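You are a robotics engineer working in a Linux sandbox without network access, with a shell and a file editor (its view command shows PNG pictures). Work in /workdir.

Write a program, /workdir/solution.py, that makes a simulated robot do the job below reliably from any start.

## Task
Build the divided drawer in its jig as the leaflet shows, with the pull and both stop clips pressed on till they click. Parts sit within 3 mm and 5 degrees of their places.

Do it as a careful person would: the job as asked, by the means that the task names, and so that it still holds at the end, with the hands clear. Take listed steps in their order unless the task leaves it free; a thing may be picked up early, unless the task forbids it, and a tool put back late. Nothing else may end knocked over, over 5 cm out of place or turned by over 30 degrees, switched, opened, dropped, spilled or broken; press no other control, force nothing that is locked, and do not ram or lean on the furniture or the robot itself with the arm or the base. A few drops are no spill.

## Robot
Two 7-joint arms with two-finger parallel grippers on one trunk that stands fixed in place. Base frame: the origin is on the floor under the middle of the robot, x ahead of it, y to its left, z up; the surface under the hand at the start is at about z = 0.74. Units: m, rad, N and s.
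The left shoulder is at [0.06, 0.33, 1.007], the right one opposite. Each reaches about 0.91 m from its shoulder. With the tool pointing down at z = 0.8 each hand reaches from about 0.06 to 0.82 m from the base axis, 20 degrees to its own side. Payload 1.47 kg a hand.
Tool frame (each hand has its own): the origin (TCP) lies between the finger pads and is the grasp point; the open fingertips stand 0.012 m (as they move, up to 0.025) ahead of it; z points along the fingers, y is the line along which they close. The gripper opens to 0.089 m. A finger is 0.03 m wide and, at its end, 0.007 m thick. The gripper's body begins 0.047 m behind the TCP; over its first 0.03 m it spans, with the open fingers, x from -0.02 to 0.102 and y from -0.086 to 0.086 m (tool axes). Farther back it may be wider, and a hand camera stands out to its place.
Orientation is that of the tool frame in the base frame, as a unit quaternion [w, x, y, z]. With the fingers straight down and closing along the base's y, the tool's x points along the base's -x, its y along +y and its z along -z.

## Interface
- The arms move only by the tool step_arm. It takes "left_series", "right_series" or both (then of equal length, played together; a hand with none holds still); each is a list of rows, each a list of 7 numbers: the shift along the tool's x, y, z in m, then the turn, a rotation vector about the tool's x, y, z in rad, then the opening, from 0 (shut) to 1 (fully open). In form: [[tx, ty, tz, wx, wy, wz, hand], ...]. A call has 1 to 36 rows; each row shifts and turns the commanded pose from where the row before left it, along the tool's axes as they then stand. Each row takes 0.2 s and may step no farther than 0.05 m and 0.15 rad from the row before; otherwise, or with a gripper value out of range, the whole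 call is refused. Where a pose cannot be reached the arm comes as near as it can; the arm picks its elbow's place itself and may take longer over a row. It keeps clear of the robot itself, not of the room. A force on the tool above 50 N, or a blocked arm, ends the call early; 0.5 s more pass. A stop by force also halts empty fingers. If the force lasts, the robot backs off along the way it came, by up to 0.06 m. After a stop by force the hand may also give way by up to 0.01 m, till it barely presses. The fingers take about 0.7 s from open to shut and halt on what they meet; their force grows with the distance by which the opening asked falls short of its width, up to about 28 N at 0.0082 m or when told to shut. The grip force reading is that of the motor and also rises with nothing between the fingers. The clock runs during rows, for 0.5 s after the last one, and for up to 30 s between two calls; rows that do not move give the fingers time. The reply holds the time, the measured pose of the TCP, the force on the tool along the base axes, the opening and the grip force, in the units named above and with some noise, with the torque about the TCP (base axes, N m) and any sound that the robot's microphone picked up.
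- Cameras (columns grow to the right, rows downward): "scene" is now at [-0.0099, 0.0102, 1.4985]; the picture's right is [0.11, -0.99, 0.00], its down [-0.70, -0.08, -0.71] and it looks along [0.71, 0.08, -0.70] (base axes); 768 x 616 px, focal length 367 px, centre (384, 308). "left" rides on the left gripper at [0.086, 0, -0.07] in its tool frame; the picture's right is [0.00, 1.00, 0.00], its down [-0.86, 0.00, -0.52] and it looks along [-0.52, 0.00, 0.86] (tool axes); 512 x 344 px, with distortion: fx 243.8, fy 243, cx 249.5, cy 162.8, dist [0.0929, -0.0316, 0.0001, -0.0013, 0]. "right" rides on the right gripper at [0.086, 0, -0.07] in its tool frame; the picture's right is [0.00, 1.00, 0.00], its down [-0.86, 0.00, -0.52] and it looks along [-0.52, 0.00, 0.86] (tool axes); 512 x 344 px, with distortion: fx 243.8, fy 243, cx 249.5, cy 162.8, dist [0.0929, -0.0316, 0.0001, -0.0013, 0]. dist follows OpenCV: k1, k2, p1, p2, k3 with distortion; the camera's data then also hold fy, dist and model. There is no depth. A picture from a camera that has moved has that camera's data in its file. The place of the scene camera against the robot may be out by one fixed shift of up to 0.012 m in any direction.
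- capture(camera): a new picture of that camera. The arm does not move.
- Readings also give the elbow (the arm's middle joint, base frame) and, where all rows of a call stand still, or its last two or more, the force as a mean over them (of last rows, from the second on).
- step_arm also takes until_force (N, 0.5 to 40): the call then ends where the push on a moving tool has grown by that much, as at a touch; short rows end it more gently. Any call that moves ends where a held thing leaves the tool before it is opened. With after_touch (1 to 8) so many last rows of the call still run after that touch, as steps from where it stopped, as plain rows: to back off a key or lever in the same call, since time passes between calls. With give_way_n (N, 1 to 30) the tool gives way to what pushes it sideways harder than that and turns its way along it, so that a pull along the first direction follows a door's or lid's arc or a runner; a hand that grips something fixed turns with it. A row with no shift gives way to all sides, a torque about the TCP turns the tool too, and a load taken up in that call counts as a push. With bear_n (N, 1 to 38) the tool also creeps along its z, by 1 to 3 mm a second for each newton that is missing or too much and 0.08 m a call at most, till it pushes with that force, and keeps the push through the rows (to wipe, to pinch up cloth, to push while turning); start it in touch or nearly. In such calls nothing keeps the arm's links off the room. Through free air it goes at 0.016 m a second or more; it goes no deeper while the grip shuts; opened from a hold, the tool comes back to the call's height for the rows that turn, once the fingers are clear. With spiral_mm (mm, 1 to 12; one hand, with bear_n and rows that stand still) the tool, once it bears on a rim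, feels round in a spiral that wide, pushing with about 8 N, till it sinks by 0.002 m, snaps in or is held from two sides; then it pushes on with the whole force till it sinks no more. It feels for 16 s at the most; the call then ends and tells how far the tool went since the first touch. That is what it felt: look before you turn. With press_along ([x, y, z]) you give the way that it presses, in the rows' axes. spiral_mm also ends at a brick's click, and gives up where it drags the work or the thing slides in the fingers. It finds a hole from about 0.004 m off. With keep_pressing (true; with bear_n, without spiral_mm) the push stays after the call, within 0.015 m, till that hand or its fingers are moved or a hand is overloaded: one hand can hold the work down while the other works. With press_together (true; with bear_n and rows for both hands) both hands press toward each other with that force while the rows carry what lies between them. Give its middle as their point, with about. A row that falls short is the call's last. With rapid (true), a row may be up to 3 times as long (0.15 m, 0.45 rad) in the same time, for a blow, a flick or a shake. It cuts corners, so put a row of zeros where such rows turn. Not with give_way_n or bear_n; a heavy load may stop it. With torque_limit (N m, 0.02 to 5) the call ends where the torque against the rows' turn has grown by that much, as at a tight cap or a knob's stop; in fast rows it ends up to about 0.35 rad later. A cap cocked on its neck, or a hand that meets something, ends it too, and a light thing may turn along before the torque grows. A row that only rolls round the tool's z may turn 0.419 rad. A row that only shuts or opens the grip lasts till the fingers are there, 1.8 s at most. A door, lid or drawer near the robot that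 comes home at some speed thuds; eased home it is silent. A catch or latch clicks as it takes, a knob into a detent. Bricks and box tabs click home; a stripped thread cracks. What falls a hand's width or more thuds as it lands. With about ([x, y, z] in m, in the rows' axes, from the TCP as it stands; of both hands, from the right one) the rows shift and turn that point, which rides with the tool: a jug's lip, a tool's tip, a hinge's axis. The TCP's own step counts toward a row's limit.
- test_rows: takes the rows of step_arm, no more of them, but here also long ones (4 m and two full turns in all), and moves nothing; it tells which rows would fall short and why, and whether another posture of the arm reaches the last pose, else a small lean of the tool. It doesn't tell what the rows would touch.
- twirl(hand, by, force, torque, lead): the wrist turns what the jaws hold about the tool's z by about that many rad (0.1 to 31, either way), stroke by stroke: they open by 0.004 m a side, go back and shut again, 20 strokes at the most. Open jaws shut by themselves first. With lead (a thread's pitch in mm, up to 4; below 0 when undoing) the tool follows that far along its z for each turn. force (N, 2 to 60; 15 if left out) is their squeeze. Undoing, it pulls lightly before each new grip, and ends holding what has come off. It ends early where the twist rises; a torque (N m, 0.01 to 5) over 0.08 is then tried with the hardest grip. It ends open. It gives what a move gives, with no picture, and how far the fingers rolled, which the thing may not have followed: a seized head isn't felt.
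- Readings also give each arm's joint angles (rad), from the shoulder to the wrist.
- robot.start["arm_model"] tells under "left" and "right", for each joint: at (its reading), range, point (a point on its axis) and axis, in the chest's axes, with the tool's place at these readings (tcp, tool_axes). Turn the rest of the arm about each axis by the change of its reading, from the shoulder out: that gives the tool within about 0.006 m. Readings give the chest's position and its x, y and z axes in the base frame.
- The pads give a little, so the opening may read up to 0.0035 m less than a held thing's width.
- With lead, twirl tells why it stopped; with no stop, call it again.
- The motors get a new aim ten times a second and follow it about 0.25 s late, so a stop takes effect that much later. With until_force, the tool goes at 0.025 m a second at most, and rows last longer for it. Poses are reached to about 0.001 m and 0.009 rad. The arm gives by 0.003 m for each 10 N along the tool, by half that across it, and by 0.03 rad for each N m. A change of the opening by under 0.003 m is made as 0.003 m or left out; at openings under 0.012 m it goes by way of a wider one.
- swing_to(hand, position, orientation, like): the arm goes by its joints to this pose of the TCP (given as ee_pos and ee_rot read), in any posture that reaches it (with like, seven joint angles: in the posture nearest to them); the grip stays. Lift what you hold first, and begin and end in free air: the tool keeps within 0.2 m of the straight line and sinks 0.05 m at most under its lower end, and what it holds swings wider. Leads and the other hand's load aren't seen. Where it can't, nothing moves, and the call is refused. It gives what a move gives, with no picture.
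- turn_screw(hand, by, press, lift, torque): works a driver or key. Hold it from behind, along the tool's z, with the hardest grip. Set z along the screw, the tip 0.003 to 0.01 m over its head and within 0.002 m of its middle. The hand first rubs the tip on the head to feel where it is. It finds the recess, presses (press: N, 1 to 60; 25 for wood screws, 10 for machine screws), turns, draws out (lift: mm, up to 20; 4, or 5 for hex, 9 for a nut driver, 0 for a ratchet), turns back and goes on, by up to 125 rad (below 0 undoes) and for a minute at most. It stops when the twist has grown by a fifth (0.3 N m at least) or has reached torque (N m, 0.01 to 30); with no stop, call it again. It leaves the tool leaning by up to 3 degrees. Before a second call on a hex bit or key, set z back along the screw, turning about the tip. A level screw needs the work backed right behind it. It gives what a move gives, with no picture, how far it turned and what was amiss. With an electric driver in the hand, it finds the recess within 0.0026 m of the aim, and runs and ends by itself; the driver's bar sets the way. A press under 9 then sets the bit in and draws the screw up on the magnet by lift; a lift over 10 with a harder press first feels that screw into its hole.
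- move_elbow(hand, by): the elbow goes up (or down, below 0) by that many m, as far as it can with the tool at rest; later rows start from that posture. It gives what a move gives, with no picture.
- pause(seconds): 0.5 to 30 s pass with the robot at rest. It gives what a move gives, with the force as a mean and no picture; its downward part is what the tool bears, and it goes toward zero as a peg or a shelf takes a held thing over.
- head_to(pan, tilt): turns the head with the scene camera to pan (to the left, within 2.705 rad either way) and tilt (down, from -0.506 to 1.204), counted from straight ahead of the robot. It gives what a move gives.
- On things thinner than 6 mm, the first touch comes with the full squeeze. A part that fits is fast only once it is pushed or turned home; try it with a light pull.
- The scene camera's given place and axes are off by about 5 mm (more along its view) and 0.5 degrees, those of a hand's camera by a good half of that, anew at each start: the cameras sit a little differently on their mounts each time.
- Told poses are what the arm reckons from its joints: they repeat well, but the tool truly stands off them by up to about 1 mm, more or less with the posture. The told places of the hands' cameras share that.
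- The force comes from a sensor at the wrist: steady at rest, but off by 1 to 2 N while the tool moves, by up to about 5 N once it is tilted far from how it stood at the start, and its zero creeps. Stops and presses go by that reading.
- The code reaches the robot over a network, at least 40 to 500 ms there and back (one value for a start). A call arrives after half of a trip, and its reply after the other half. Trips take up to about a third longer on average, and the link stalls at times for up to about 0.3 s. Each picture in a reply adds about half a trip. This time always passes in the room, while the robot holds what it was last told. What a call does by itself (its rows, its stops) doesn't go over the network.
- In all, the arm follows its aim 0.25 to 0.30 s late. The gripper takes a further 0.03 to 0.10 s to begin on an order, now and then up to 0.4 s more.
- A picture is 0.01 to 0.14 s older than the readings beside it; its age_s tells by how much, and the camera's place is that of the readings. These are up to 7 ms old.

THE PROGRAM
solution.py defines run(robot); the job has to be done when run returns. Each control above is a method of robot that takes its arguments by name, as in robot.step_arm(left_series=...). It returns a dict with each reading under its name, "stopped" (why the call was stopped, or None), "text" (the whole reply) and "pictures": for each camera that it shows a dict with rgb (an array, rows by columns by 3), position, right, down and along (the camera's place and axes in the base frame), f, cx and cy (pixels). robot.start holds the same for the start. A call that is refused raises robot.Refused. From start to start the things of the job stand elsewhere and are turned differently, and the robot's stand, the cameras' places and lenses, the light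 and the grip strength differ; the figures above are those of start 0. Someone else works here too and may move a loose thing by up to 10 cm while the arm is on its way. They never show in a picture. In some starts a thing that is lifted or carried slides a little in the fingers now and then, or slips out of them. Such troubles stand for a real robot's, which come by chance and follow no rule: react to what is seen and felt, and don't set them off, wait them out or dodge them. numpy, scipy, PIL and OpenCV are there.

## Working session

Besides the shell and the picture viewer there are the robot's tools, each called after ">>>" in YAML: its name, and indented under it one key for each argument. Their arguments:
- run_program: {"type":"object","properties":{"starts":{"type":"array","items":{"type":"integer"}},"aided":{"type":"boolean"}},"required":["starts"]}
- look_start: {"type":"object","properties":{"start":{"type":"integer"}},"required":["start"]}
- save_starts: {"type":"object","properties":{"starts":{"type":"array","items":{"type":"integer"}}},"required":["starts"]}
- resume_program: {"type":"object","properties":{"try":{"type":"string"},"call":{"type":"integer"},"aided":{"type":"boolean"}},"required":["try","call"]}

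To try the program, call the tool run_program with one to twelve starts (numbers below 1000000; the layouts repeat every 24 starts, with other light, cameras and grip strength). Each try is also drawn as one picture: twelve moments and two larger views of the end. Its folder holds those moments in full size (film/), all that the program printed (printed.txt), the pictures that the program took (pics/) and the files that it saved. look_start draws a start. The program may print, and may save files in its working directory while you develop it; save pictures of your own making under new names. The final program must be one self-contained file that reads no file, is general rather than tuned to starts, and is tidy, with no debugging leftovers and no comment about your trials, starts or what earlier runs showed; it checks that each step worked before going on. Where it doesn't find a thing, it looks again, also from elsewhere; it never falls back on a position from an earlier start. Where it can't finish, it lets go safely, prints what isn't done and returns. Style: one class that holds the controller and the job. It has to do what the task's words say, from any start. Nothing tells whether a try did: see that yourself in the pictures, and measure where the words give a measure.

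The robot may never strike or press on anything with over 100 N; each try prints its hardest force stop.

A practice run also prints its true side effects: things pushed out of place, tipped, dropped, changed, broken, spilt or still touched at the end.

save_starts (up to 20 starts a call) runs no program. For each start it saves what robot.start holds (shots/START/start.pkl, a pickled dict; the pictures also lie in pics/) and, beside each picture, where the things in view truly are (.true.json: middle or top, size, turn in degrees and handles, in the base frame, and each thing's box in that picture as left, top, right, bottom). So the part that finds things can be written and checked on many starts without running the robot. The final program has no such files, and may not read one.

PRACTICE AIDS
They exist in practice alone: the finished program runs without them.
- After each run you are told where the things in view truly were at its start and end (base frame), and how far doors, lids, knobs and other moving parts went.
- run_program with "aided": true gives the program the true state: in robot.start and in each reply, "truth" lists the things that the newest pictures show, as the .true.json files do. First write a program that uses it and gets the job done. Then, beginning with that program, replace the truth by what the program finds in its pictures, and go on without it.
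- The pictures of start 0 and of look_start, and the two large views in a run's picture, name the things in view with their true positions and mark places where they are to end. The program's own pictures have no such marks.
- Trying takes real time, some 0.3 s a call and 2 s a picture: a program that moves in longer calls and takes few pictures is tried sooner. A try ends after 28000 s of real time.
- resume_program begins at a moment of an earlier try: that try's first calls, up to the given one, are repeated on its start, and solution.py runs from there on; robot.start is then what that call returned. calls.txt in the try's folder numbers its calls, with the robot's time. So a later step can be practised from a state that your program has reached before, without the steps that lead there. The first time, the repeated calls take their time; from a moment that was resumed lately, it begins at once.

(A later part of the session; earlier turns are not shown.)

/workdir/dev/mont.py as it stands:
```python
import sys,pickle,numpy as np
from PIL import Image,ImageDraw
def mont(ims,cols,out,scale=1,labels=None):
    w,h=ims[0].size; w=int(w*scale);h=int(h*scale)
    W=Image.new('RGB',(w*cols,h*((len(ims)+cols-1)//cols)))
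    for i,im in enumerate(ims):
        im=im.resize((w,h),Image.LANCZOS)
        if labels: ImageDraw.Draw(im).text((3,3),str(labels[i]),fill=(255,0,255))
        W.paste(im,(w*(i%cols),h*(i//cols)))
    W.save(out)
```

View /workdir/start0/pics/000_scene.png

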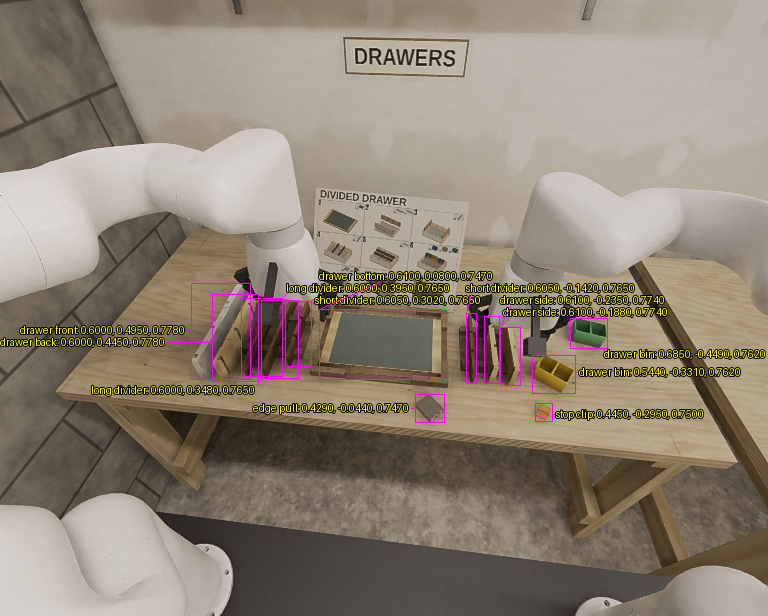

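```bash
cd /workdir; ls shots/1 shots/1/pics; python3 -c "
import json,pickle
t=json.load(open('shots/1/pics/000_scene.true.json'))
print(type(t), t.keys() if isinstance(t,dict) else '')
for x in (t if isinstance(t,list) else t['things']): print(x)
s=pickle.load(open('shots/1/start.pkl','rb'))
print(s.keys()); print(json.dumps(s['arm_model']['left']))
p=pickle.load(open('runs/005_start1/pics.pkl','rb'))
print([(i,x['tag'],x['cam']) for i,x in enumerate(p)])
"; ls runs/005_start1 runs/004_start1; cat runs/005_start1/calls.txt | head
```

```text
shots/1:
pics
start.pkl

shots/1/pics:
000_left.json
000_left.png
000_left.true.json
000_right.json
000_right.png
000_right.true.json
000_scene.json
000_scene.png
000_scene.true.json
<class 'dict'> dict_keys(['time_s', 'things'])
{'name': 'drawer front', 'centre': [0.4, 0.395, 0.778], 'size': [0.3, 0.016, 0.068], 'yaw': 0.0, 'tilt': 0, 'foot_top_z': [0.744, 0.812], 'box': [208, 270, 251, 383]}
{'name': 'drawer back', 'centre': [0.4, 0.345, 0.778], 'size': [0.3, 0.016, 0.068], 'yaw': 0.0, 'tilt': 0, 'foot_top_z': [0.744, 0.812], 'box': [230, 269, 268, 382]}
{'name': 'drawer side', 'centre': [0.41, -0.288, 0.774], 'size': [0.193, 0.012, 0.061], 'yaw': 0.0, 'tilt': 0, 'foot_top_z': [0.744, 0.805], 'box': [478, 273, 505, 346]}
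{'name': 'short divider', 'centre': [0.405, 0.202, 0.765], 'size': [0.192, 0.008, 0.042], 'yaw': 0.0, 'tilt': 0, 'foot_top_z': [0.744, 0.786], 'box': [301, 287, 313, 357]}
{'name': 'long divider', 'centre': [0.4, 0.295, 0.765], 'size': [0.264, 0.008, 0.042], 'yaw': 0.0, 'tilt': 0, 'foot_top_z': [0.744, 0.786], 'box': [260, 279, 282, 374]}
{'name': 'drawer side', 'centre': [0.41, -0.335, 0.774], 'size': [0.193, 0.012, 0.061], 'yaw': 0.0, 'tilt': 0, 'foot_top_z': [0.744, 0.805], 'box': [494, 272, 524, 345]}
{'name': 'short divider', 'centre': [0.405, -0.242, 0.765], 'size': [0.192, 0.008, 0.042], 'yaw': 0.0, 'tilt': 0, 'foot_top_z': [0.744, 0.786], 'box': [463, 279, 484, 348]}
{'name': 'long divider', 'centre': [0.4, 0.248, 0.765], 'size': [0.264, 0.008, 0.042], 'yaw': 0.0, 'tilt': 0, 'foot_top_z': [0.744, 0.786], 'box': [279, 278, 299, 373]}
{'name': 'drawer bin', 'centre': [0.685, -0.263, 0.762], 'size': [0.076, 0.05, 0.044], 'yaw': 40.0, 'tilt': 0, 'foot_top_z': [0.74, 0.784], 'box': [447, 223, 477, 252]}
{'name': 'drawer bin', 'centre': [0.463, -0.533, 0.762], 'size': [0.076, 0.05, 0.044], 'yaw': 75.0, 'tilt': 0, 'foot_top_z': [0.74, 0.784], 'box': [554, 277, 591, 303]}
{'name': 'drawer bin', 'centre': [0.382, -0.467, 0.762], 'size': [0.076, 0.05, 0.044], 'yaw': 94.0, 'tilt': 0, 'foot_top_z': [0.74, 0.784], 'box': [539, 303, 580, 329]}
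{'name': 'stop clip', 'centre': [0.232, -0.114, 0.75], 'size': [0.024, 0.023, 0.028], 'yaw': 96.0, 'tilt': 119, 'foot_top_z': [0.733, 0.767], 'box': [427, 373, 440, 387]}
{'name': 'stop clip', 'centre': [0.689, -0.428, 0.75], 'size': [0.024, 0.023, 0.028], 'yaw': 151.0, 'tilt': 119, 'foot_top_z': [0.733, 0.767]}
{'name': 'edge pull', 'centre': [0.24, -0.463, 0.747], 'size': [0.05, 0.042, 0.014], 'yaw': 143.0, 'tilt': 0, 'foot_top_z': [0.74, 0.754], 'box': [561, 356, 587, 383]}
{'name': 'drawer leaflet', 'centre': [0.681, 0.079, 0.873], 'size': [0.42, 0.193, 0.265], 'yaw': -90.0, 'tilt': 0, 'foot_top_z': [0.74, 1.005], 'box': [264, 158, 426, 274]}
{'name': 'drawer bottom', 'centre': [0.41, -0.02, 0.747], 'size': [0.3, 0.21, 0.014], 'yaw': -90.0, 'tilt': 0, 'foot_top_z': [0.74, 0.754], 'box': [334, 285, 451, 356]}
dict_keys(['stopped', 'text', 'time', 'left_ee_pos', 'left_ee_rot', 'left_ft_force', 'left_ft_torque', 'left_grip_width', 'left_grip_force', 'left_joint angles', 'left_elbow', 'right_ee_pos', 'right_ee_rot', 'right_ft_force', 'right_ft_torque', 'right_grip_width', 'right_grip_force', 'right_joint angles', 'right_elbow', 'chest position', 'chest axes', 'head pan, tilt', 'pictures', 'arm_model'])
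{"at": [0.35884, 0.01239, 0.1021, 1.81741, -0.00279, 1.31301, -2.681], "range": [[-3.05433, 3.05433], [-2.02458, 2.05949], [-3.05433, 3.05433], [-0.05236, 3.15905], [-3.05433, 3.05433], [-1.65806, 3.10669], [-3.05433, 3.05433]], "point": [[0.06, 0.33, 0.0], [0.06, 0.33, 0.0], [0.0634, 0.3287, 0.293], [0.1104, 0.3054, 0.2923], [0.4247, 0.1492, 0.2795], [0.4247, 0.1492, 0.2795], [0.4927, 0.1155, 0.1824]], "axis": [[0.0, 0.0, -1.0], [0.3513, 0.9363, 0.0], [-0.0117, 0.0044, -0.9999], [0.4449, 0.8956, -0.0013], [-0.8656, 0.4303, 0.2562], [0.4456, 0.8953, 0.0015], [0.0004, -0.0019, 1.0]], "slides": [false, false, false, false, false, false, false], "tcp": [0.4926, 0.1158, 0.0326], "tool_axes": [[-1.0, 0.0011, 0.0004], [0.0011, 1.0, 0.0019], [-0.0004, 0.0019, -1.0]]}
[(0, 'jig top', 'left'), (1, 'jig far left', 'left'), (2, 'jig far right', 'left'), (3, 'jig near left', 'left'), (4, 'front back top', 'left'), (5, 'div top', 'left'), (6, 'front back near end', 'left'), (7, 'front back from right', 'left'), (8, 'div from right', 'left'), (9, 'jig from right', 'left'), (10, 'front back from left', 'left'), (11, 'front back from left', 'left'), (12, 'sides top', 'right'), (13, 'sides from left', 'right'), (14, 'sides from right', 'right'), (15, 'bins', 'right'), (16, 'pull', 'right'), (17, 'pull', 'right'), (18, 'pull', 'right'), (19, 'pull', 'right'), (20, 'clip', 'right'), (21, 'clip', 'right'), (22, 'clip', 'right'), (23, 'clip', 'right')]
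runs/004_start1:
calls.txt
film
film.png
pics
pics.pkl
printed.txt
solution.py

runs/005_start1:
calls.txt
film
film.png
pics
pics.pkl
printed.txt
solution.py
1 1.7 s step_arm
2 3.6 s step_arm
3 3.9 s capture
4 5.9 s step_arm
5 6.2 s capture
6 8.7 s step_arm
7 9.0 s capture
8 11.6 s step_arm
9 11.9 s capture
10 15.3 s step_arm
```

```bash
cd /workdir; python3 -c "
import sys; sys.path.insert(0,'dev')
from mont import *
p=pickle.load(open('runs/005_start1/pics.pkl','rb'))
mont([Image.fromarray(x['rgb']) for x in p[:12]],3,'dev/a.png',1,[f'{i} '+x['tag'] for i,x in enumerate(p[:12])])
mont([Image.fromarray(x['rgb']) for x in p[12:]],3,'dev/b.png',1,[f'{i+12} '+x['tag'] for i,x in enumerate(p[12:])])
"
```

```text
(no output)
```

View /workdir/dev/a.png

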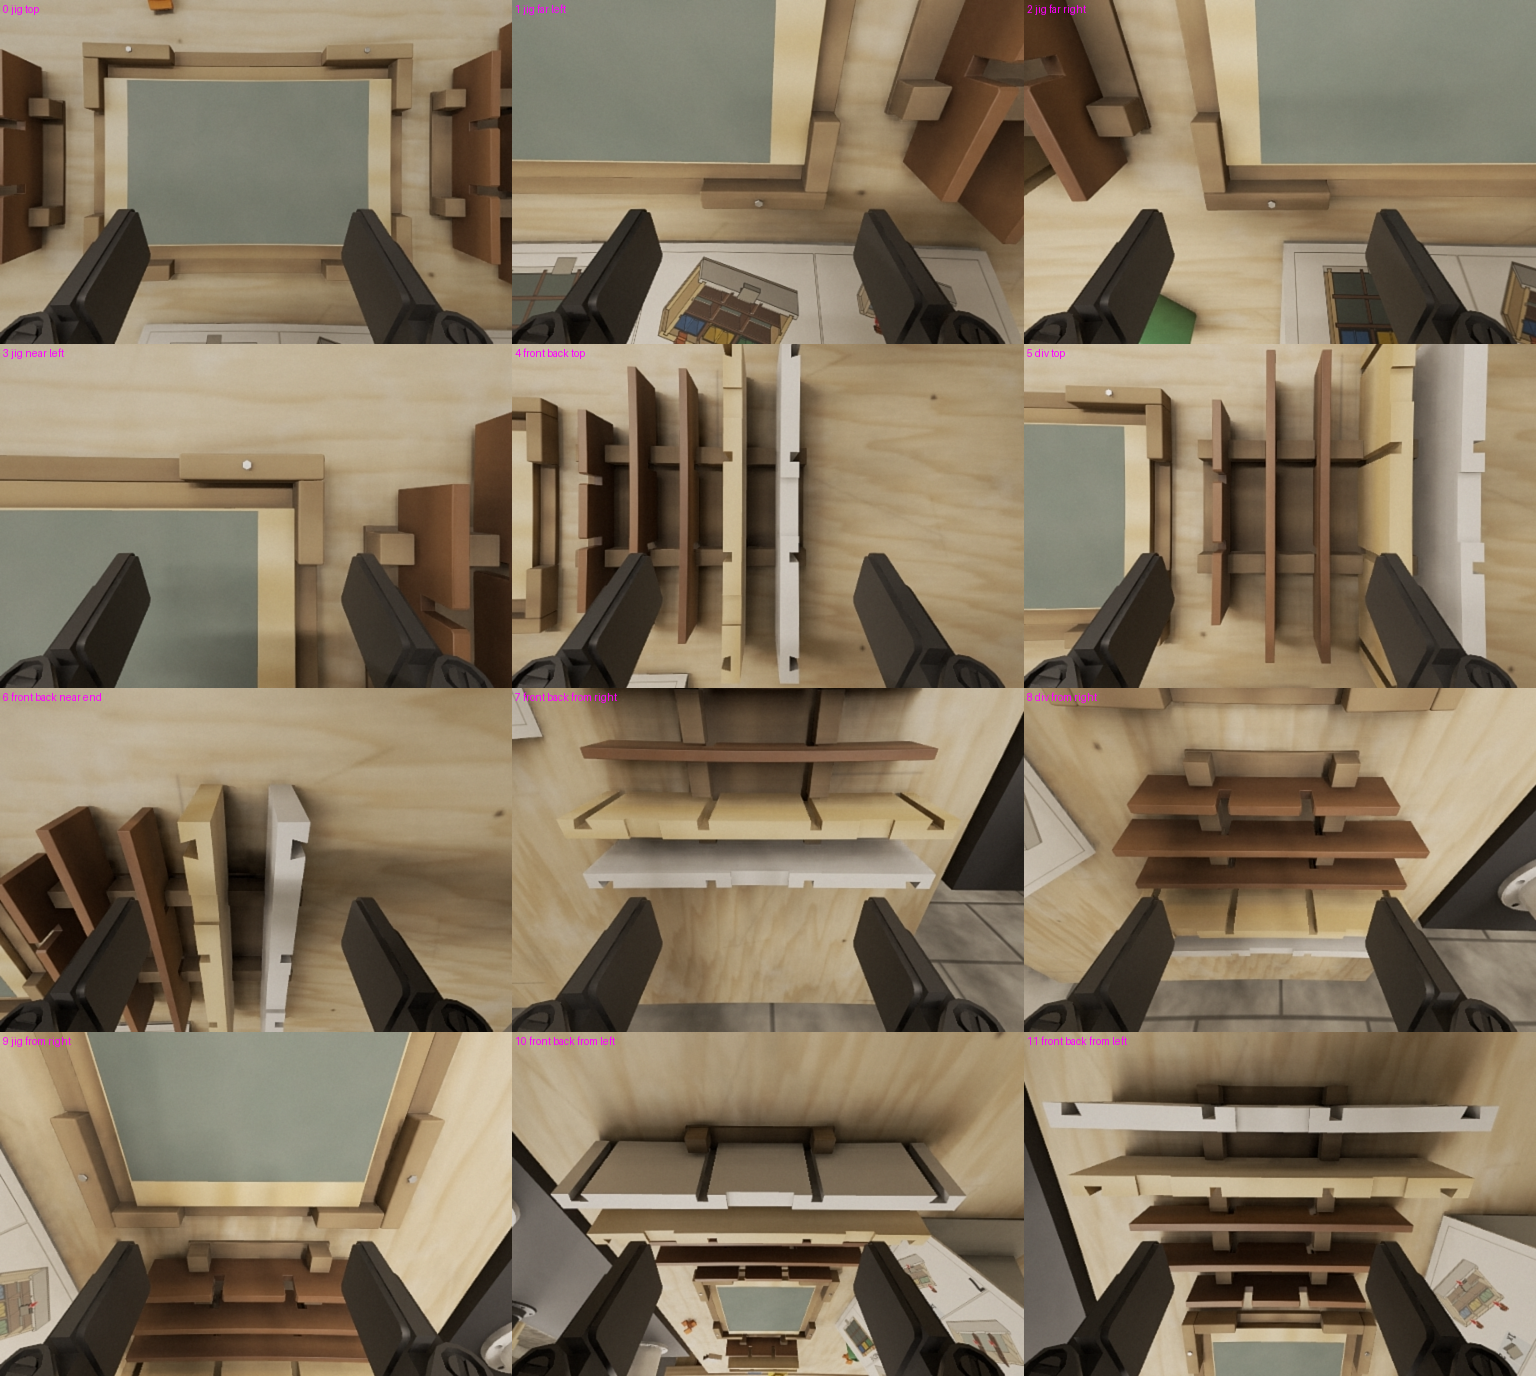

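View /workdir/dev/b.png

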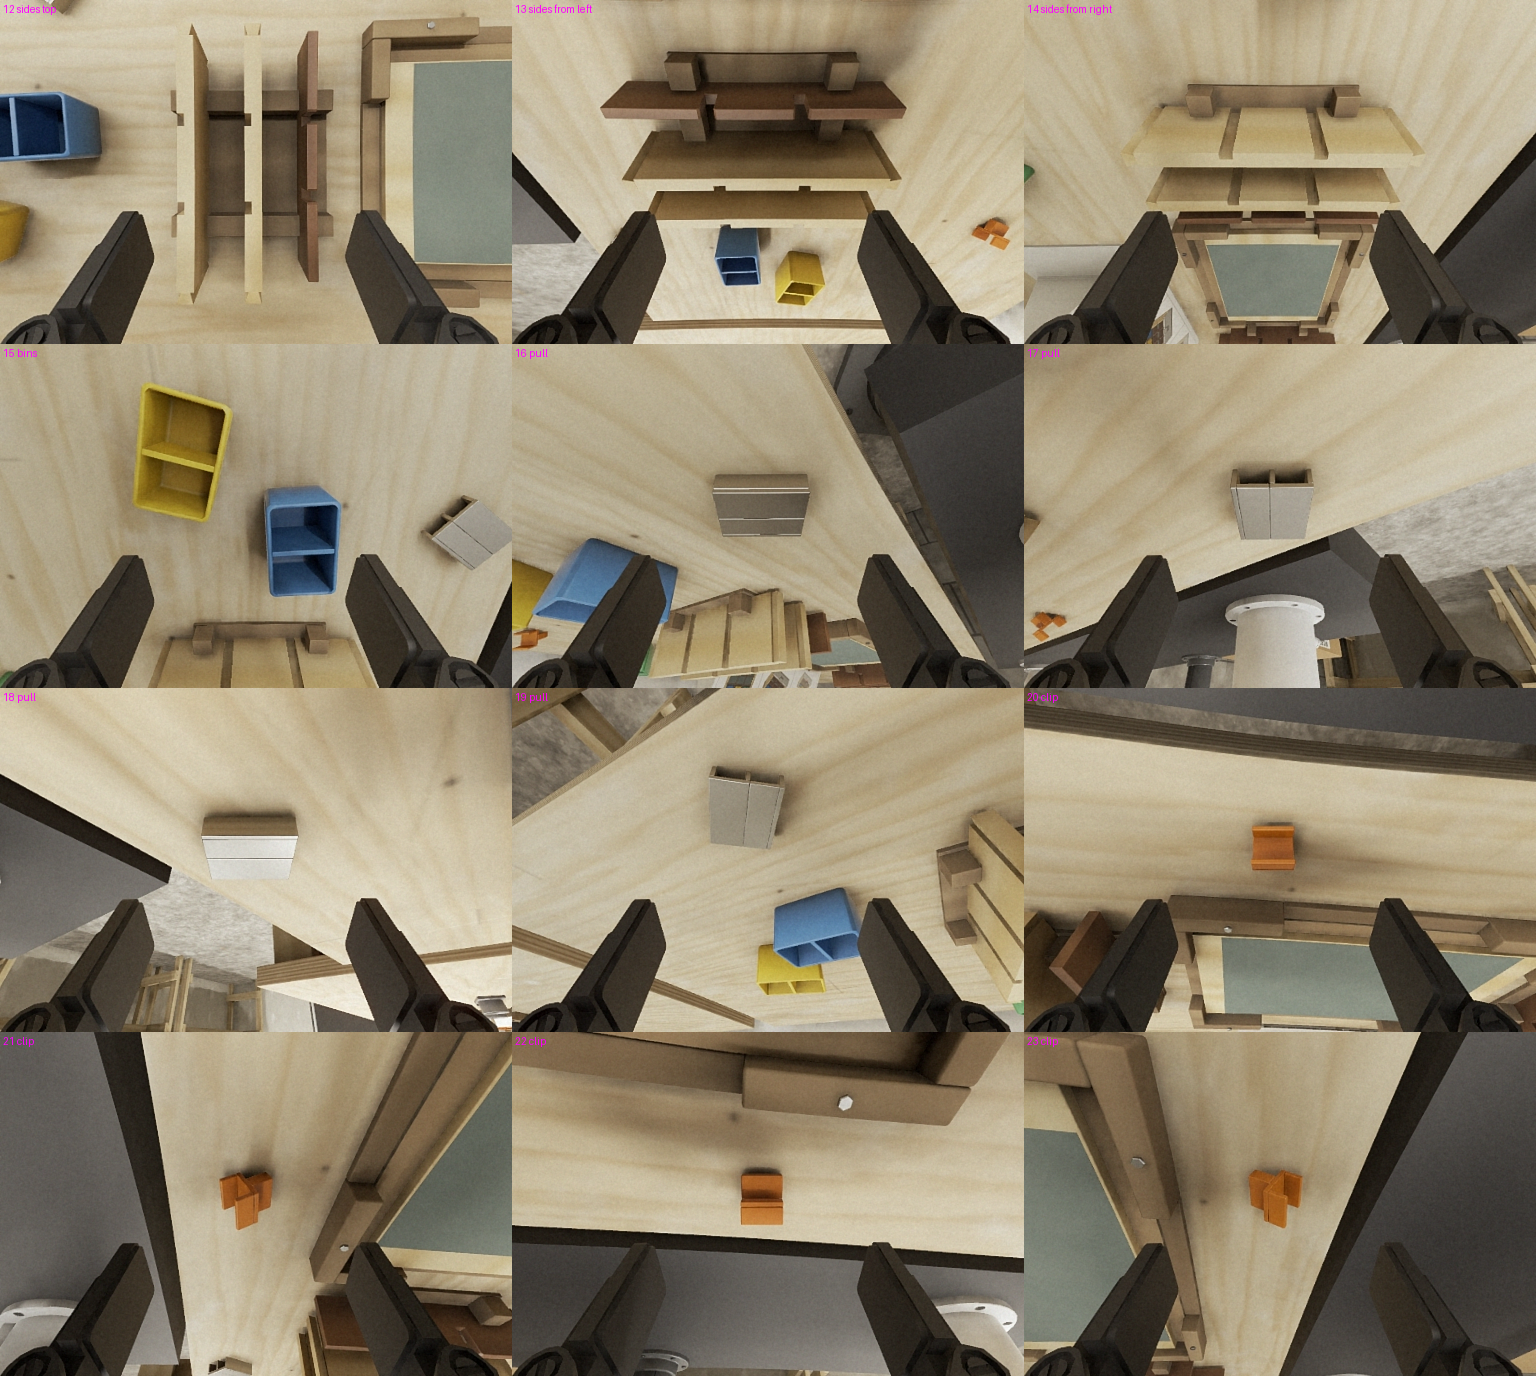

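```bash
cd /workdir; python3 -c "
import sys; sys.path.insert(0,'dev')
from mont import *
p=pickle.load(open('runs/004_start1/pics.pkl','rb'))
print([(i,x['tag'],x['cam']) for i,x in enumerate(p)])
q=[x for x in p if x['cam']!='scene']
mont([Image.fromarray(x['rgb']) for x in q[:9]],3,'dev/a.png',1,[f'{i} '+x['tag'] for i,x in enumerate(q[:9])])
"
```

```text
[(0, 'all', 'left'), (1, 'leaf', 'left'), (2, 'leaf', 'left'), (3, 'leaf', 'left'), (4, 'leaf', 'left'), (5, 'leaf', 'left'), (6, 'leaf', 'left'), (7, 'leaf', 'left'), (8, 'leaf', 'left'), (9, 'leaf', 'left')]
```

View /workdir/dev/a.png

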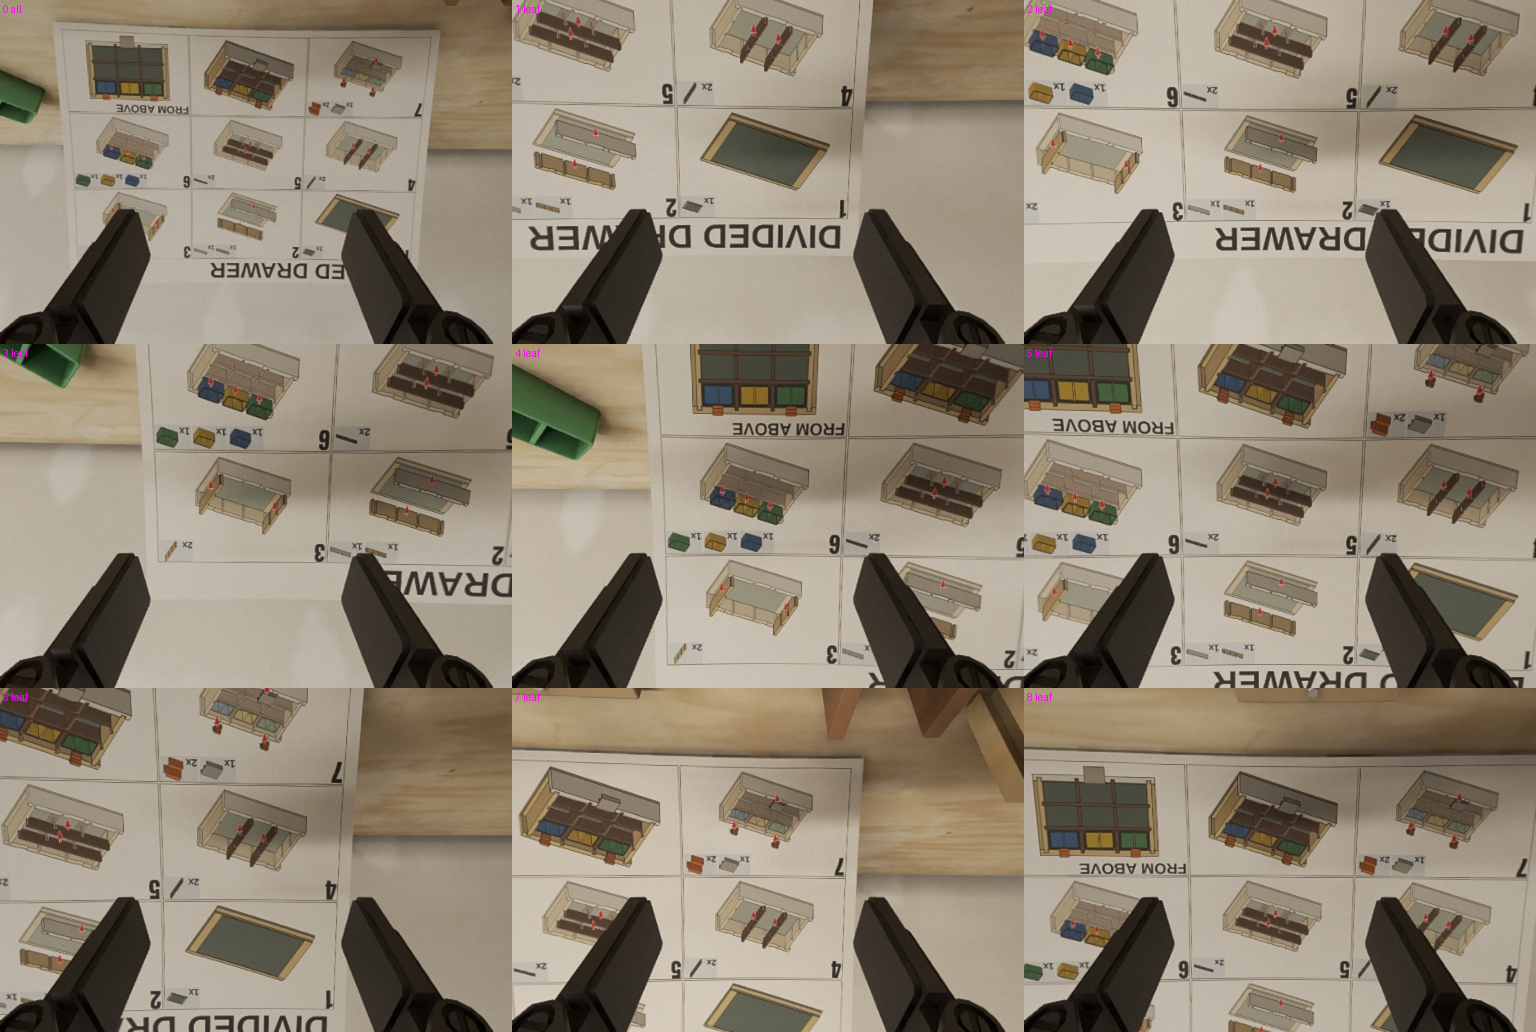

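```bash
cd /workdir; cat > dev/kin.py <<'EOF'
import numpy as np, cv2, pickle, time
from scipy.spatial.transform import Rotation as Rot
DOWN=np.array([[-1.,0,0],[0,1,0],[0,0,-1]])
def rot(v): return cv2.Rodrigues(np.asarray(v,float))[0]
def rvec(R): return Rot.from_matrix(R).as_rotvec()
def rz(a): return rot([0,0,np.radians(a)])
def ry(a): return rot([0,np.radians(a),0])
def rx(a): return rot([np.radians(a),0,0])
class Kin:
    def __init__(s,start):
        s.m={}
        o=np.array(start['chest position']); A=np.array(start['chest axes']).T
        for h in('left','right'):
            m=start['arm_model'][h]
            ax=np.array(m['axis'])@A.T; ax/=np.linalg.norm(ax,axis=1,keepdims=True)
            u,_,v=np.linalg.svd(A@np.array(m['tool_axes']).T)
            s.m[h]=dict(at=np.array(m['at']),rng=np.array(m['range']),pt=np.array(m['point'])@A.T+o,ax=ax,tcp=A@np.array(m['tcp'])+o,R=u@v)
    def fk(s,h,q):
        m=s.m[h];R=np.eye(3);t=np.zeros(3);P=np.empty((7,3));A=np.empty((7,3))
        for i in range(7):
            P[i]=R@m['pt'][i]+t;A[i]=R@m['ax'][i]
            R=R@rot(m['ax'][i]*(q[i]-m['at'][i])); t=P[i]-R@m['pt'][i]
        return R@m['tcp']+t,R@m['R'],P,A
    def ik(s,h,p,R,seed=None,swing=0.):
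        m=s.m[h];lo,hi=m['rng'][:,0]+0.06,m['rng'][:,1]-0.06
        if seed is None:
            d=p-0.247*R[:,2]-m['pt'][0]
            q=np.array([-np.arctan2(d[1],d[0]),0.3,0,1.5,0,1.0,0.])
            _,R0,_,_=s.fk(h,q)
            D=R0.T@R; q[6]=np.clip(np.arctan2(D[1,0]-D[0,1],D[0,0]+D[1,1]),lo[6],hi[6])
        else:q=np.array(seed,float)
        for it in range(80):
            t,Rq,P,A=s.fk(h,q)
            e=np.r_[p-t,0.3*rvec(R@Rq.T),0.003*(swing-q[2])]
            J=np.vstack([np.cross(A,t-P).T,0.3*A.T,[0,0,0.003,0,0,0,0]])
            dq=np.linalg.solve(J.T@J+1e-5*np.eye(7),J.T@e)
            stuck=((q<=lo)&(dq<0))|((q>=hi)&(dq>0))
            if stuck.any():
                J[:,stuck]=0; dq=np.linalg.solve(J.T@J+1e-5*np.eye(7),J.T@e)
            q=np.clip(q+dq/max(1,np.abs(dq).max()/0.3),lo,hi)
            if np.abs(dq).max()<2e-3:break
        return q,np.linalg.norm(e[:6]),it
EOF
cat > dev/t.py <<'EOF'
import sys; sys.path.insert(0,'dev')
from kin import *
for st in (1,13):
  s=pickle.load(open(f'shots/{st}/start.pkl','rb')); K=Kin(s)
  for h in('left','right'):
    p,R,P,A=K.fk(h,np.array(s[h+'_joint angles'])); print(p-np.array(s[h+'_ee_pos']))
np.set_printoptions(precision=3,suppress=True,linewidth=150)
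for h,p,R in [('left',(0.2,.55,1.05),rz(200)@DOWN),('left',(0.6,.4,.9),rz(180)@DOWN),('left',(0.6,.4,.9),DOWN),('left',(0.6,.0,.9),rz(90)@DOWN),('left',(0.6,.0,.9),rz(-90)@DOWN),('right',(0.6,-.3,.9),DOWN),('right',(0.6,-.2,.9),DOWN),('left',(0.757,0.0,.81),rx(-40)@rz(90)@DOWN),('left',(0.8,0.0,.81),ry(-12)@rx(-40)@rz(90)@DOWN),('right',(0.67,.214,.81),ry(-45)@rz(180)@DOWN)]:
    t=time.time();q,e,it=K.ik(h,np.array(p),R);print(h,p,q,round(e*1000,2),it,round(time.time()-t,3),K.fk(h,q)[2][3])
EOF
python3 dev/t.py; python3 -c "
import pickle
p=pickle.load(open('/workdir/runs/005_start1/pics.pkl','rb'))
print({k:v for k,v in p[5].items() if k!='rgb'})"
```

```text
[ 0.00010774 -0.00080215  0.00013964]
[ 9.99350522e-05  3.78189857e-04 -2.79890367e-04]
[ 1.02747409e-05 -2.51880705e-04 -9.30866779e-05]
[-0.00018614  0.00015338 -0.00042749]
left (0.2, 0.55, 1.05) [-0.996 -0.761 -0.005  2.436 -0.004  1.466 -0.651] 0.0 8 0.002 [-0.029  0.193  1.256]
left (0.6, 0.4, 0.9) [-0.132  0.311  0.003  1.841 -0.001  0.99  -0.128] 0.0 5 0.001 [0.199 0.348 1.27 ]
left (0.6, 0.4, 0.9) [-0.899  0.459  0.888  1.826 -0.408  1.051 -2.994] 0.15 5 0.001 [0.191 0.429 1.255]
left (0.6, 0.0, 0.9) [ 0.546  0.617  0.004  1.373 -0.002  1.151 -1.021] 0.0 15 0.003 [0.242 0.219 1.216]
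left (0.6, 0.0, 0.9) [-0.727  1.73   1.901  1.547 -1.591  1.948 -2.994] 393.76 79 0.014 [0.311 0.487 0.977]
right (0.6, -0.3, 0.9) [ 0.694  0.385 -0.72   1.849  0.295  1.017  2.994] 0.1 5 0.001 [ 0.195 -0.263  1.264]
right (0.6, -0.2, 0.9) [ 1.112  0.608 -1.072  1.761  0.587  1.134  2.994] 0.14 7 0.002 [ 0.185 -0.182  1.233]
left (0.757, 0.0, 0.81) [ 0.27   1.278  0.004  0.632  0.746  1.139 -1.593] 0.0 22 0.004 [0.345 0.251 1.041]
left (0.8, 0.0, 0.81) [ 0.26   1.417  0.074  0.425  0.655  1.017 -1.66 ] 2.75 79 0.013 [0.347 0.25  1.   ]
right (0.67, 0.214, 0.81) [ 0.831  1.217  0.004  0.816 -0.898  0.737  1.407] 0.0 28 0.005 [ 0.257 -0.114  1.059]
{'position': array([0.4003, 0.2488, 0.9998]), 'right': array([-0.001 ,  1.    , -0.0026]), 'down': array([1.e+00, 1.e-03, 2.e-04]), 'along': array([ 2.0e-04, -2.6e-03, -1.0e+00]), 'f': 243.8, 'cx': 249.5, 'cy': 162.8, 'fy': 243.0, 'dist': array([ 0.0929, -0.0316,  0.0001, -0.0013,  0.    ]), 'model': 'radial', 'age_s': 0.039, 'tag': 'div top', 'cam': 'left', 'pose': (array([0.4377, 0.2489, 0.8967]), array([[-0.85750536,  0.        , -0.51447503],
       [ 0.        ,  1.        ,  0.        ],
       [ 0.51447503,  0.        , -0.85750536]]))}
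```

```bash
cd /workdir; sed -i 's/q\[6\]=np.clip(np.arctan2/q[6]=np.clip(-np.arctan2/' dev/kin.py; python3 dev/t.py | tail -10
cat > dev/body.py <<'EOF'
def run(robot):
    np.set_printoptions(precision=3,suppress=True,linewidth=170)
    K=Kin(robot.start)
    try:
        print('read',len(open('/workdir/dev/kin.py').read()))
    except Exception as e: print('noread',e)
    def pose(r,h):
        q=r[h+'_ee_rot']; return np.array(r[h+'_ee_pos']),Rot.from_quat([q[1],q[2],q[3],q[0]]).as_matrix()
    def sw(h,p,R,swing=0):
        p=np.array(p);q,e,_=K.ik(h,p,R,swing=swing)
        x,y,z,w=Rot.from_matrix(R).as_quat()
        try: r=robot.swing_to(hand=h,position=p.tolist(),orientation=[w,x,y,z],like=q.tolist())
        except robot.Refused as ex: print('REFUSED',ex);return
        p1,R1=pose(r,h)
        print(h,p,'t',r['time'],'err',(p1-p)*1e3,rvec(R1@R.T)*57.3,'dq',np.array(r[h+'_joint angles'])-q,r['stopped'],r[h+'_ft_force'])
        r=robot.pause(seconds=0.5);p1,R1=pose(r,h);print('   after',(p1-p)*1e3,rvec(R1@R.T)*57.3)
        return r
    sw('left',(0.2,.55,1.05),rz(200)@DOWN)
    sw('right',(0.2,-.55,1.05),rz(160)@DOWN)
    robot.capture(camera='scene')
    sw('left',(0.6,.4,.92),rz(180)@DOWN)
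    sw('left',(0.6,.4,.92),DOWN)
    sw('left',(0.6,.0,.92),rz(-90)@DOWN)
    sw('left',(0.6,.0,.92),rz(90)@DOWN)
    sw('left',(0.745,0.03,.90),rx(-40)@rz(90)@DOWN)
    r=sw('left',(0.6003,0.1004,.9206),rx(-20.2)@rz(90.2)@DOWN)
    print(r['text'])
    r=sw('left',(0.6,0.1,.92),rz(90)@DOWN)
    def st(row):
        r=robot.step_arm(left_series=[row+[1],[0]*6+[1],[0]*6+[1]])
        c=robot.capture(camera='left')['pictures']['left']
        return r,c
    R0=rz(90)@DOWN
    for i in range(10):
        r=robot.step_arm(left_series=[[0,0,0,0,0,0.002,1],[0]*6+[1],[0]*6+[1]]);p1,R1=pose(r,'left')
        print('roll',i,(p1-[.6,.1,.92])*1e3,rvec(R1@R0.T)*1000)
    r=sw('left',(0.6,0.1,.92),rz(90)@DOWN)
    for i in range(10):
        r=robot.step_arm(left_series=[[0,0,0,0.002,0,0,1],[0]*6+[1],[0]*6+[1]]);p1,R1=pose(r,'left')
        print('tilt',i,(p1-[.6,.1,.92])*1e3,rvec(R1@R0.T)*1000)
    r=sw('left',(0.6,0.1,.92),rz(90)@DOWN)
    for i in range(10):
        r=robot.step_arm(left_series=[[0,0.0003,0,0,0,0,1],[0]*6+[1],[0]*6+[1]]);p1,R1=pose(r,'left')
        print('shift',i,(p1-[.6,.1,.92])*1e3,rvec(R1@R0.T)*1000)
    r=sw('left',(0.6,0.1,.92),rz(90)@DOWN)
    for i in range(6):
        r=robot.step_arm(left_series=[[0,0.0003,0,0,0,0,1],[0]*6+[1],[0]*6+[1]],give_way_n=10);p1,R1=pose(r,'left')
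        print('giveway',i,(p1-[.6,.1,.92])*1e3,rvec(R1@R0.T)*1000)
    sw('left',(0.2,.55,1.05),rz(200)@DOWN)
    sw('right',(0.6,-.3,.93),DOWN)
    sw('right',(0.6,-.2,.93),rz(180)@DOWN)
EOF
cat dev/kin.py dev/body.py > solution.py
```

```text
left (0.2, 0.55, 1.05) [-1.004 -0.761  0.     2.436 -0.     1.466 -0.655] 0.08 5 0.002 [-0.028  0.192  1.256]
left (0.6, 0.4, 0.9) [-0.129  0.311 -0.     1.841 -0.     0.99  -0.129] 0.02 3 0.001 [0.199 0.348 1.27 ]
left (0.6, 0.4, 0.9) [-0.064  0.311 -0.072  1.841  0.026  0.99   2.994] 0.04 3 0.001 [0.199 0.343 1.27 ]
left (0.6, 0.0, 0.9) [ 0.548  0.617 -0.     1.373 -0.     1.151 -1.022] 0.0 3 0.001 [0.241 0.219 1.216]
left (0.6, 0.0, 0.9) [ 0.548  0.617 -0.     1.373 -0.     1.151  2.119] 0.0 3 0.001 [0.241 0.219 1.216]
right (0.6, -0.3, 0.9) [-0.271  0.318  0.362  1.855 -0.133  0.992 -2.994] 0.06 4 0.001 [ 0.198 -0.349  1.27 ]
right (0.6, -0.2, 0.9) [ 0.234  0.346  0.003  1.79  -0.001  1.005 -2.904] 0.0 11 0.002 [ 0.205 -0.296  1.265]
left (0.757, 0.0, 0.81) [ 0.27   1.278  0.004  0.632  0.746  1.139 -1.592] 0.0 13 0.002 [0.345 0.251 1.041]
left (0.8, 0.0, 0.81) [ 0.263  1.448  0.077  0.368  0.643  1.038 -1.645] 2.89 79 0.013 [0.346 0.249 0.991]
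right (0.67, 0.214, 0.81) [ 0.831  1.217  0.005  0.816 -0.899  0.737  1.407] 0.0 27 0.005 [ 0.257 -0.114  1.059]
```

>>> run_program:
  starts: [13]

```text
start 13: the program ran to its end; ended at 116 s after 67 calls; force stops 0; side effects: none; picture: runs/008_start13/film.png
truly, at the start (base frame, m): drawer front middle [0.7, 0.445, 0.778], turned 0.0 degrees; drawer back middle [0.7, 0.395, 0.778], turned 0.0 degrees; drawer side middle [0.71, -0.238, 0.774], turned 0.0 degrees; short divider middle [0.705, 0.252, 0.765], turned 0.0 degrees; long divider middle [0.7, 0.345, 0.765], turned 0.0 degrees; drawer side middle [0.71, -0.285, 0.774], turned 0.0 degrees; short divider middle [0.705, -0.192, 0.765], turned 0.0 degrees; long divider middle [0.7, 0.298, 0.765], turned 0.0 degrees; drawer bin middle [0.871, -0.466, 0.762], turned -37.0 degrees; drawer bin middle [0.668, -0.415, 0.762], turned -98.0 degrees; drawer bin middle [0.793, -0.373, 0.762], turned -2.0 degrees; stop clip middle [0.569, 0.059, 0.75], turned 143.0 degrees; stop clip middle [0.538, -0.011, 0.75], turned -130.0 degrees; edge pull middle [0.565, -0.436, 0.747], turned -180.0 degrees; drawer bottom middle [0.71, 0.03, 0.747], turned -90.0 degrees
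truly, at the end (base frame, m): drawer front middle [0.7, 0.445, 0.778], turned 0.0 degrees; drawer back middle [0.7, 0.395, 0.778], turned 0.0 degrees; drawer side middle [0.71, -0.238, 0.774], turned 0.0 degrees; short divider middle [0.705, 0.252, 0.765], turned 0.0 degrees; long divider middle [0.7, 0.345, 0.765], turned 0.0 degrees; drawer side middle [0.71, -0.285, 0.774], turned 0.0 degrees; short divider middle [0.705, -0.192, 0.765], turned 0.0 degrees; long divider middle [0.7, 0.298, 0.765], turned 0.0 degrees; drawer bin middle [0.871, -0.466, 0.762], turned -37.0 degrees; drawer bin middle [0.668, -0.415, 0.762], turned -98.0 degrees; drawer bin middle [0.793, -0.373, 0.762], turned -2.0 degrees; stop clip middle [0.569, 0.059, 0.75], turned 143.0 degrees; stop clip middle [0.538, -0.011, 0.75], turned -130.0 degrees; edge pull middle [0.565, -0.436, 0.747], turned -180.0 degrees; drawer bottom middle [0.71, 0.03, 0.747], turned -90.0 degrees

roll 8 [0.4 0.2 0.1] [ -2.827  -2.827 -15.547]
roll 9 [0.4 0.2 0.1] [ -2.827  -2.827 -15.547]
left [0.6  0.1  0.92] t 56.9 err [0.5 0.3 0.1] [-0.243 -0.243  0.081] dq [-0.01  -0.003  0.012  0.005 -0.003 -0.007  0.004] None [-0.3, -0.2, 0.0]
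   after [0.5 0.3 0.1] [-0.243 -0.243  0.081]
tilt 0 [0.4 0.2 0.1] [-4.24  -4.24   1.413]
tilt 1 [0.4 0.2 0.1] [-4.24  -4.24   1.413]
tilt 2 [0.4 0.3 0.1] [-4.24  -4.24   1.413]
tilt 3 [0.4 0.3 0.1] [-4.24  -4.24   1.413]
tilt 4 [0.5 0.3 0.1] [-4.24  -4.24   1.413]
tilt 5 [ 0.   0.3 -0.1] [ -1.414 -12.73    2.829]
tilt 6 [ 0.   0.3 -0.1] [ -1.414 -12.73    2.829]
tilt 7 [0.  0.3 0. ] [ -1.414 -12.73    2.829]
tilt 8 [0.  0.3 0. ] [ -1.414 -12.73    2.829]
tilt 9 [-0.1  0.3  0. ] [ -1.414 -21.216   2.829]
left [0.6  0.1  0.92] t 73.5 err [0.  0.2 0.2] [-0.243 -0.081  0.   ] dq [-0.012 -0.003  0.012  0.003 -0.003 -0.004  0.002] None [-0.1, 0.1, 0.1]
   after [0.  0.4 0. ] [-0.162  0.     0.   ]
shift 0 [0.  0.4 0. ] [-2.829  0.     0.   ]
shift 1 [0.  0.4 0. ] [-2.829  0.     0.   ]
shift 2 [-1.2  0.2  0.1] [-2.829  0.     0.   ]
shift 3 [-1.2  0.2  0. ] [-2.829  0.     0.   ]
shift 4 [-1.2  0.2  0. ] [-2.829  0.     0.   ]
shift 5 [-2.4  0.3  0.1] [-2.829  0.     0.   ]
shift 6 [-2.4  0.3  0. ] [-2.829  0.     0.   ]
shift 7 [-2.4  0.3  0. ] [-2.829  0.     0.   ]
shift 8 [-3.4  0.1  0. ] [-2.829  0.     0.   ]
shift 9 [-3.3  0.1  0. ] [-2.829  0.     0.   ]
left [0.6  0.1  0.92] t 90.0 err [-0.1  0.4  0.1] [-0.162  0.     0.081] dq [-0.012 -0.002  0.014  0.003 -0.003 -0.002  0.002] None [-0.1, 0.2, 0.1]
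   after [-0.3  0.4  0. ] [-0.162  0.     0.   ]
giveway 0 [-0.3  0.4  0. ] [-2.829  0.     0.   ]
giveway 1 [-0.3  0.4 -0.1] [-2.829  0.     0.   ]
giveway 2 [-1.1  0.4  0. ] [-2.829  0.     0.   ]
giveway 3 [-1.   0.3  0. ] [-2.829  0.     0.   ]
giveway 4 [-1.   0.4  0. ] [-2.829  0.     0.   ]
giveway 5 [-2.3  0.2  0.1] [-2.829  0.     0.   ]
left [0.2  0.55 1.05] t 103.3 err [ 0.8 -0.3  0.6] [-0.093 -0.133 -0.19 ] dq [ 0.039 -0.    -0.026 -0.003 -0.016  0.002  0.018] None [-0.2, -0.2, -0.3]
   after [ 0.7 -0.3  0.5] [-0.093 -0.133 -0.19 ]
right [ 0.6  -0.3   0.93] t 108.2 err [0.3 0.4 0. ] [0.115 0.    0.   ] dq [-0.021  0.002  0.023 -0.    -0.008  0.001  0.004] None [-0.4, 0.5, 0.1]
   after [ 0.   0.3 -0.3] [0. 0. 0.]
right [ 0.6  -0.2   0.93] t 114.1 err [-0.1 -0.6 -0.1] [0.    0.115 0.229] dq [-0.043  0.001  0.048 -0.001 -0.016  0.002  0.007] None [-0.4, -0.1, 0.0]
   after [-0.1 -0.3  0.1] [0.    0.115 0.344]
```

```bash
cd /workdir; head -60 runs/008_start13/printed.txt
```

```text
read 2093
left [0.2  0.55 1.05] t 2.9 err [-0.2 -0.6 -0.2] [ 0.02  -0.113  0.036] dq [ 0.041 -0.003 -0.028  0.002 -0.019 -0.     0.023] None [-0.2, -0.1, 0.4]
   after [-0.1 -0.4 -0.3] [0.113 0.02  0.036]
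right [ 0.2  -0.55  1.05] t 7.6 err [-0.3  0.2  0.2] [ 0.073 -0.246 -0.036] dq [ 0.035 -0.003 -0.027 -0.    -0.015 -0.     0.018] None [-0.3, 0.0, -0.3]
   after [0.  0.1 0.1] [-0.04  -0.226  0.077]
left [0.6  0.4  0.92] t 12.2 err [0.1 1.  0.6] [0.    0.    0.115] dq [ 0.005 -0.001 -0.009 -0.002  0.003  0.003 -0.002] None [-0.5, 0.2, -0.4]
   after [0.  0.7 0.3] [0.    0.    0.115]
left [0.6  0.4  0.92] t 18.9 err [ 0.4 -0.2  0.5] [-0.229 -0.115 -0.344] dq [ 0.059  0.002 -0.067  0.     0.026  0.001 -0.022] None [0.2, 0.1, 0.0]
   after [ 0.4 -0.1  0.4] [-0.229 -0.115 -0.229]
left [0.6  0.   0.92] t 22.9 err [0.1 1.  0.1] [ 0.243  0.243 -0.   ] dq [-0.003  0.003  0.005 -0.005 -0.005  0.006  0.002] None [0.1, -0.1, -0.3]
   after [0.1 0.9 0.3] [ 0.243  0.081 -0.   ]
left [0.6  0.   0.92] t 29.5 err [-0.2  0.   0.3] [ 0.162 -0.     0.162] dq [-0.003  0.001  0.007 -0.003 -0.005  0.003  0.006] None [-0.4, 0.1, 0.3]
   after [-0.2  0.1  0.1] [ 0.162 -0.     0.162]
left [0.745 0.03  0.9  ] t 33.5 err [-0.1 -1.  -0.1] [ 0.082  0.228 -0.083] dq [-0.004  0.007  0.009 -0.012 -0.01   0.004  0.008] None [0.4, -0.1, -0.3]
   after [-0.1 -0.9 -0.4] [ 0.055  0.256 -0.007]
left [0.6   0.1   0.921] t 36.7 err [-0.7 -0.6  0.2] [-0.323 -0.041 -0.028] dq [-0.019 -0.003  0.023  0.007 -0.002 -0.008  0.001] None [0.1, -0.3, -0.4]
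   after [-0.7 -0.7  0.2] [ 0.17  -0.026  0.051]
time: 38.0
left_ee_pos: [0.5996, 0.0997, 0.9208]
left_ee_rot: [0.123, 0.698, -0.695, 0.123]
left_ft_force: [0.2, 0.1, -0.4]
left_mean force: [0.23, 0.13, -0.38]
left_ft_torque: [-0.02, 0.0, 0.01]
left_grip_width: 0.0888
left_grip_force: 0.0
left_joint angles: [0.274, 0.358, 0.024, 1.763, 0.401, 0.953, -1.494]
left_elbow: [0.206, 0.2881, 1.2629]
right_ee_pos: [0.2, -0.5499, 1.0501]
right_ee_rot: [0.0, 0.985, -0.173, 0.002]
right_ft_force: [-0.4, 0.1, 0.0]
right_mean force: [-0.29, -0.08, -0.1]
right_ft_torque: [-0.03, -0.05, 0.0]
right_grip_width: 0.0888
right_grip_force: 0.1
right_joint angles: [-0.96, -0.763, -0.031, 2.436, -0.019, 1.466, -0.632]
right_elbow: [-0.0361, -0.196, 1.255]
chest position: [0.0, -0.0, 1.0071]
chest axes: [[1.0, 0.0, 0.0], [0.0, 1.0, 0.0], [0.0, 0.0, 1.0]]
head pan, tilt: [0.051, 0.901]
left [0.6  0.1  0.92] t 39.5 err [-0.2  0.   0.2] [-0.081  0.243  0.081] dq [-0.01   0.002  0.012 -0.006 -0.002  0.007  0.004] None [0.2, 0.2, 0.5]
   after [-0.6 -0.9  0.1] [-0.162  0.324  0.081]
roll 0 [ 0.5  0.4 -0.1] [-2.827  5.654  1.413]
roll 1 [0.5 0.3 0. ] [-2.827  5.654  1.413]
roll 2 [0.4 0.2 0. ] [-2.827 -2.827 -7.067]
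roll 3 [0.4 0.2 0. ] [-2.827 -2.827 -7.067]
roll 4 [0.4 0.2 0. ] [-2.827 -2.827 -7.067]
roll 5 [0.4 0.2 0. ] [-2.827 -2.827 -7.067]
roll 6 [0.4 0.2 0. ] [-2.827 -2.827 -7.067]
roll 7 [0.4 0.2 0.1] [ -2.827  -2.827 -15.547]
roll 8 [0.4 0.2 0.1] [ -2.827  -2.827 -15.547]
roll 9 [0.4 0.2 0.1] [ -2.827  -2.827 -15.547]
left [0.6  0.1  0.92] t 56.9 err [0.5 0.3 0.1] [-0.243 -0.243  0.081] dq [-0.01  -0.003  0.012  0.005 -0.003 -0.007  0.004] None [-0.3, -0.2, 0.0]
   after [0.5 0.3 0.1] [-0.243 -0.243  0.081]
tilt 0 [0.4 0.2 0.1] [-4.24  -4.24   1.413]
tilt 1 [0.4 0.2 0.1] [-4.24  -4.24   1.413]
tilt 2 [0.4 0.3 0.1] [-4.24  -4.24   1.413]
tilt 3 [0.4 0.3 0.1] [-4.24  -4.24   1.413]
tilt 4 [0.5 0.3 0.1] [-4.24  -4.24   1.413]
tilt 5 [ 0.   0.3 -0.1] [ -1.414 -12.73    2.829]
tilt 6 [ 0.   0.3 -0.1] [ -1.414 -12.73    2.829]
```

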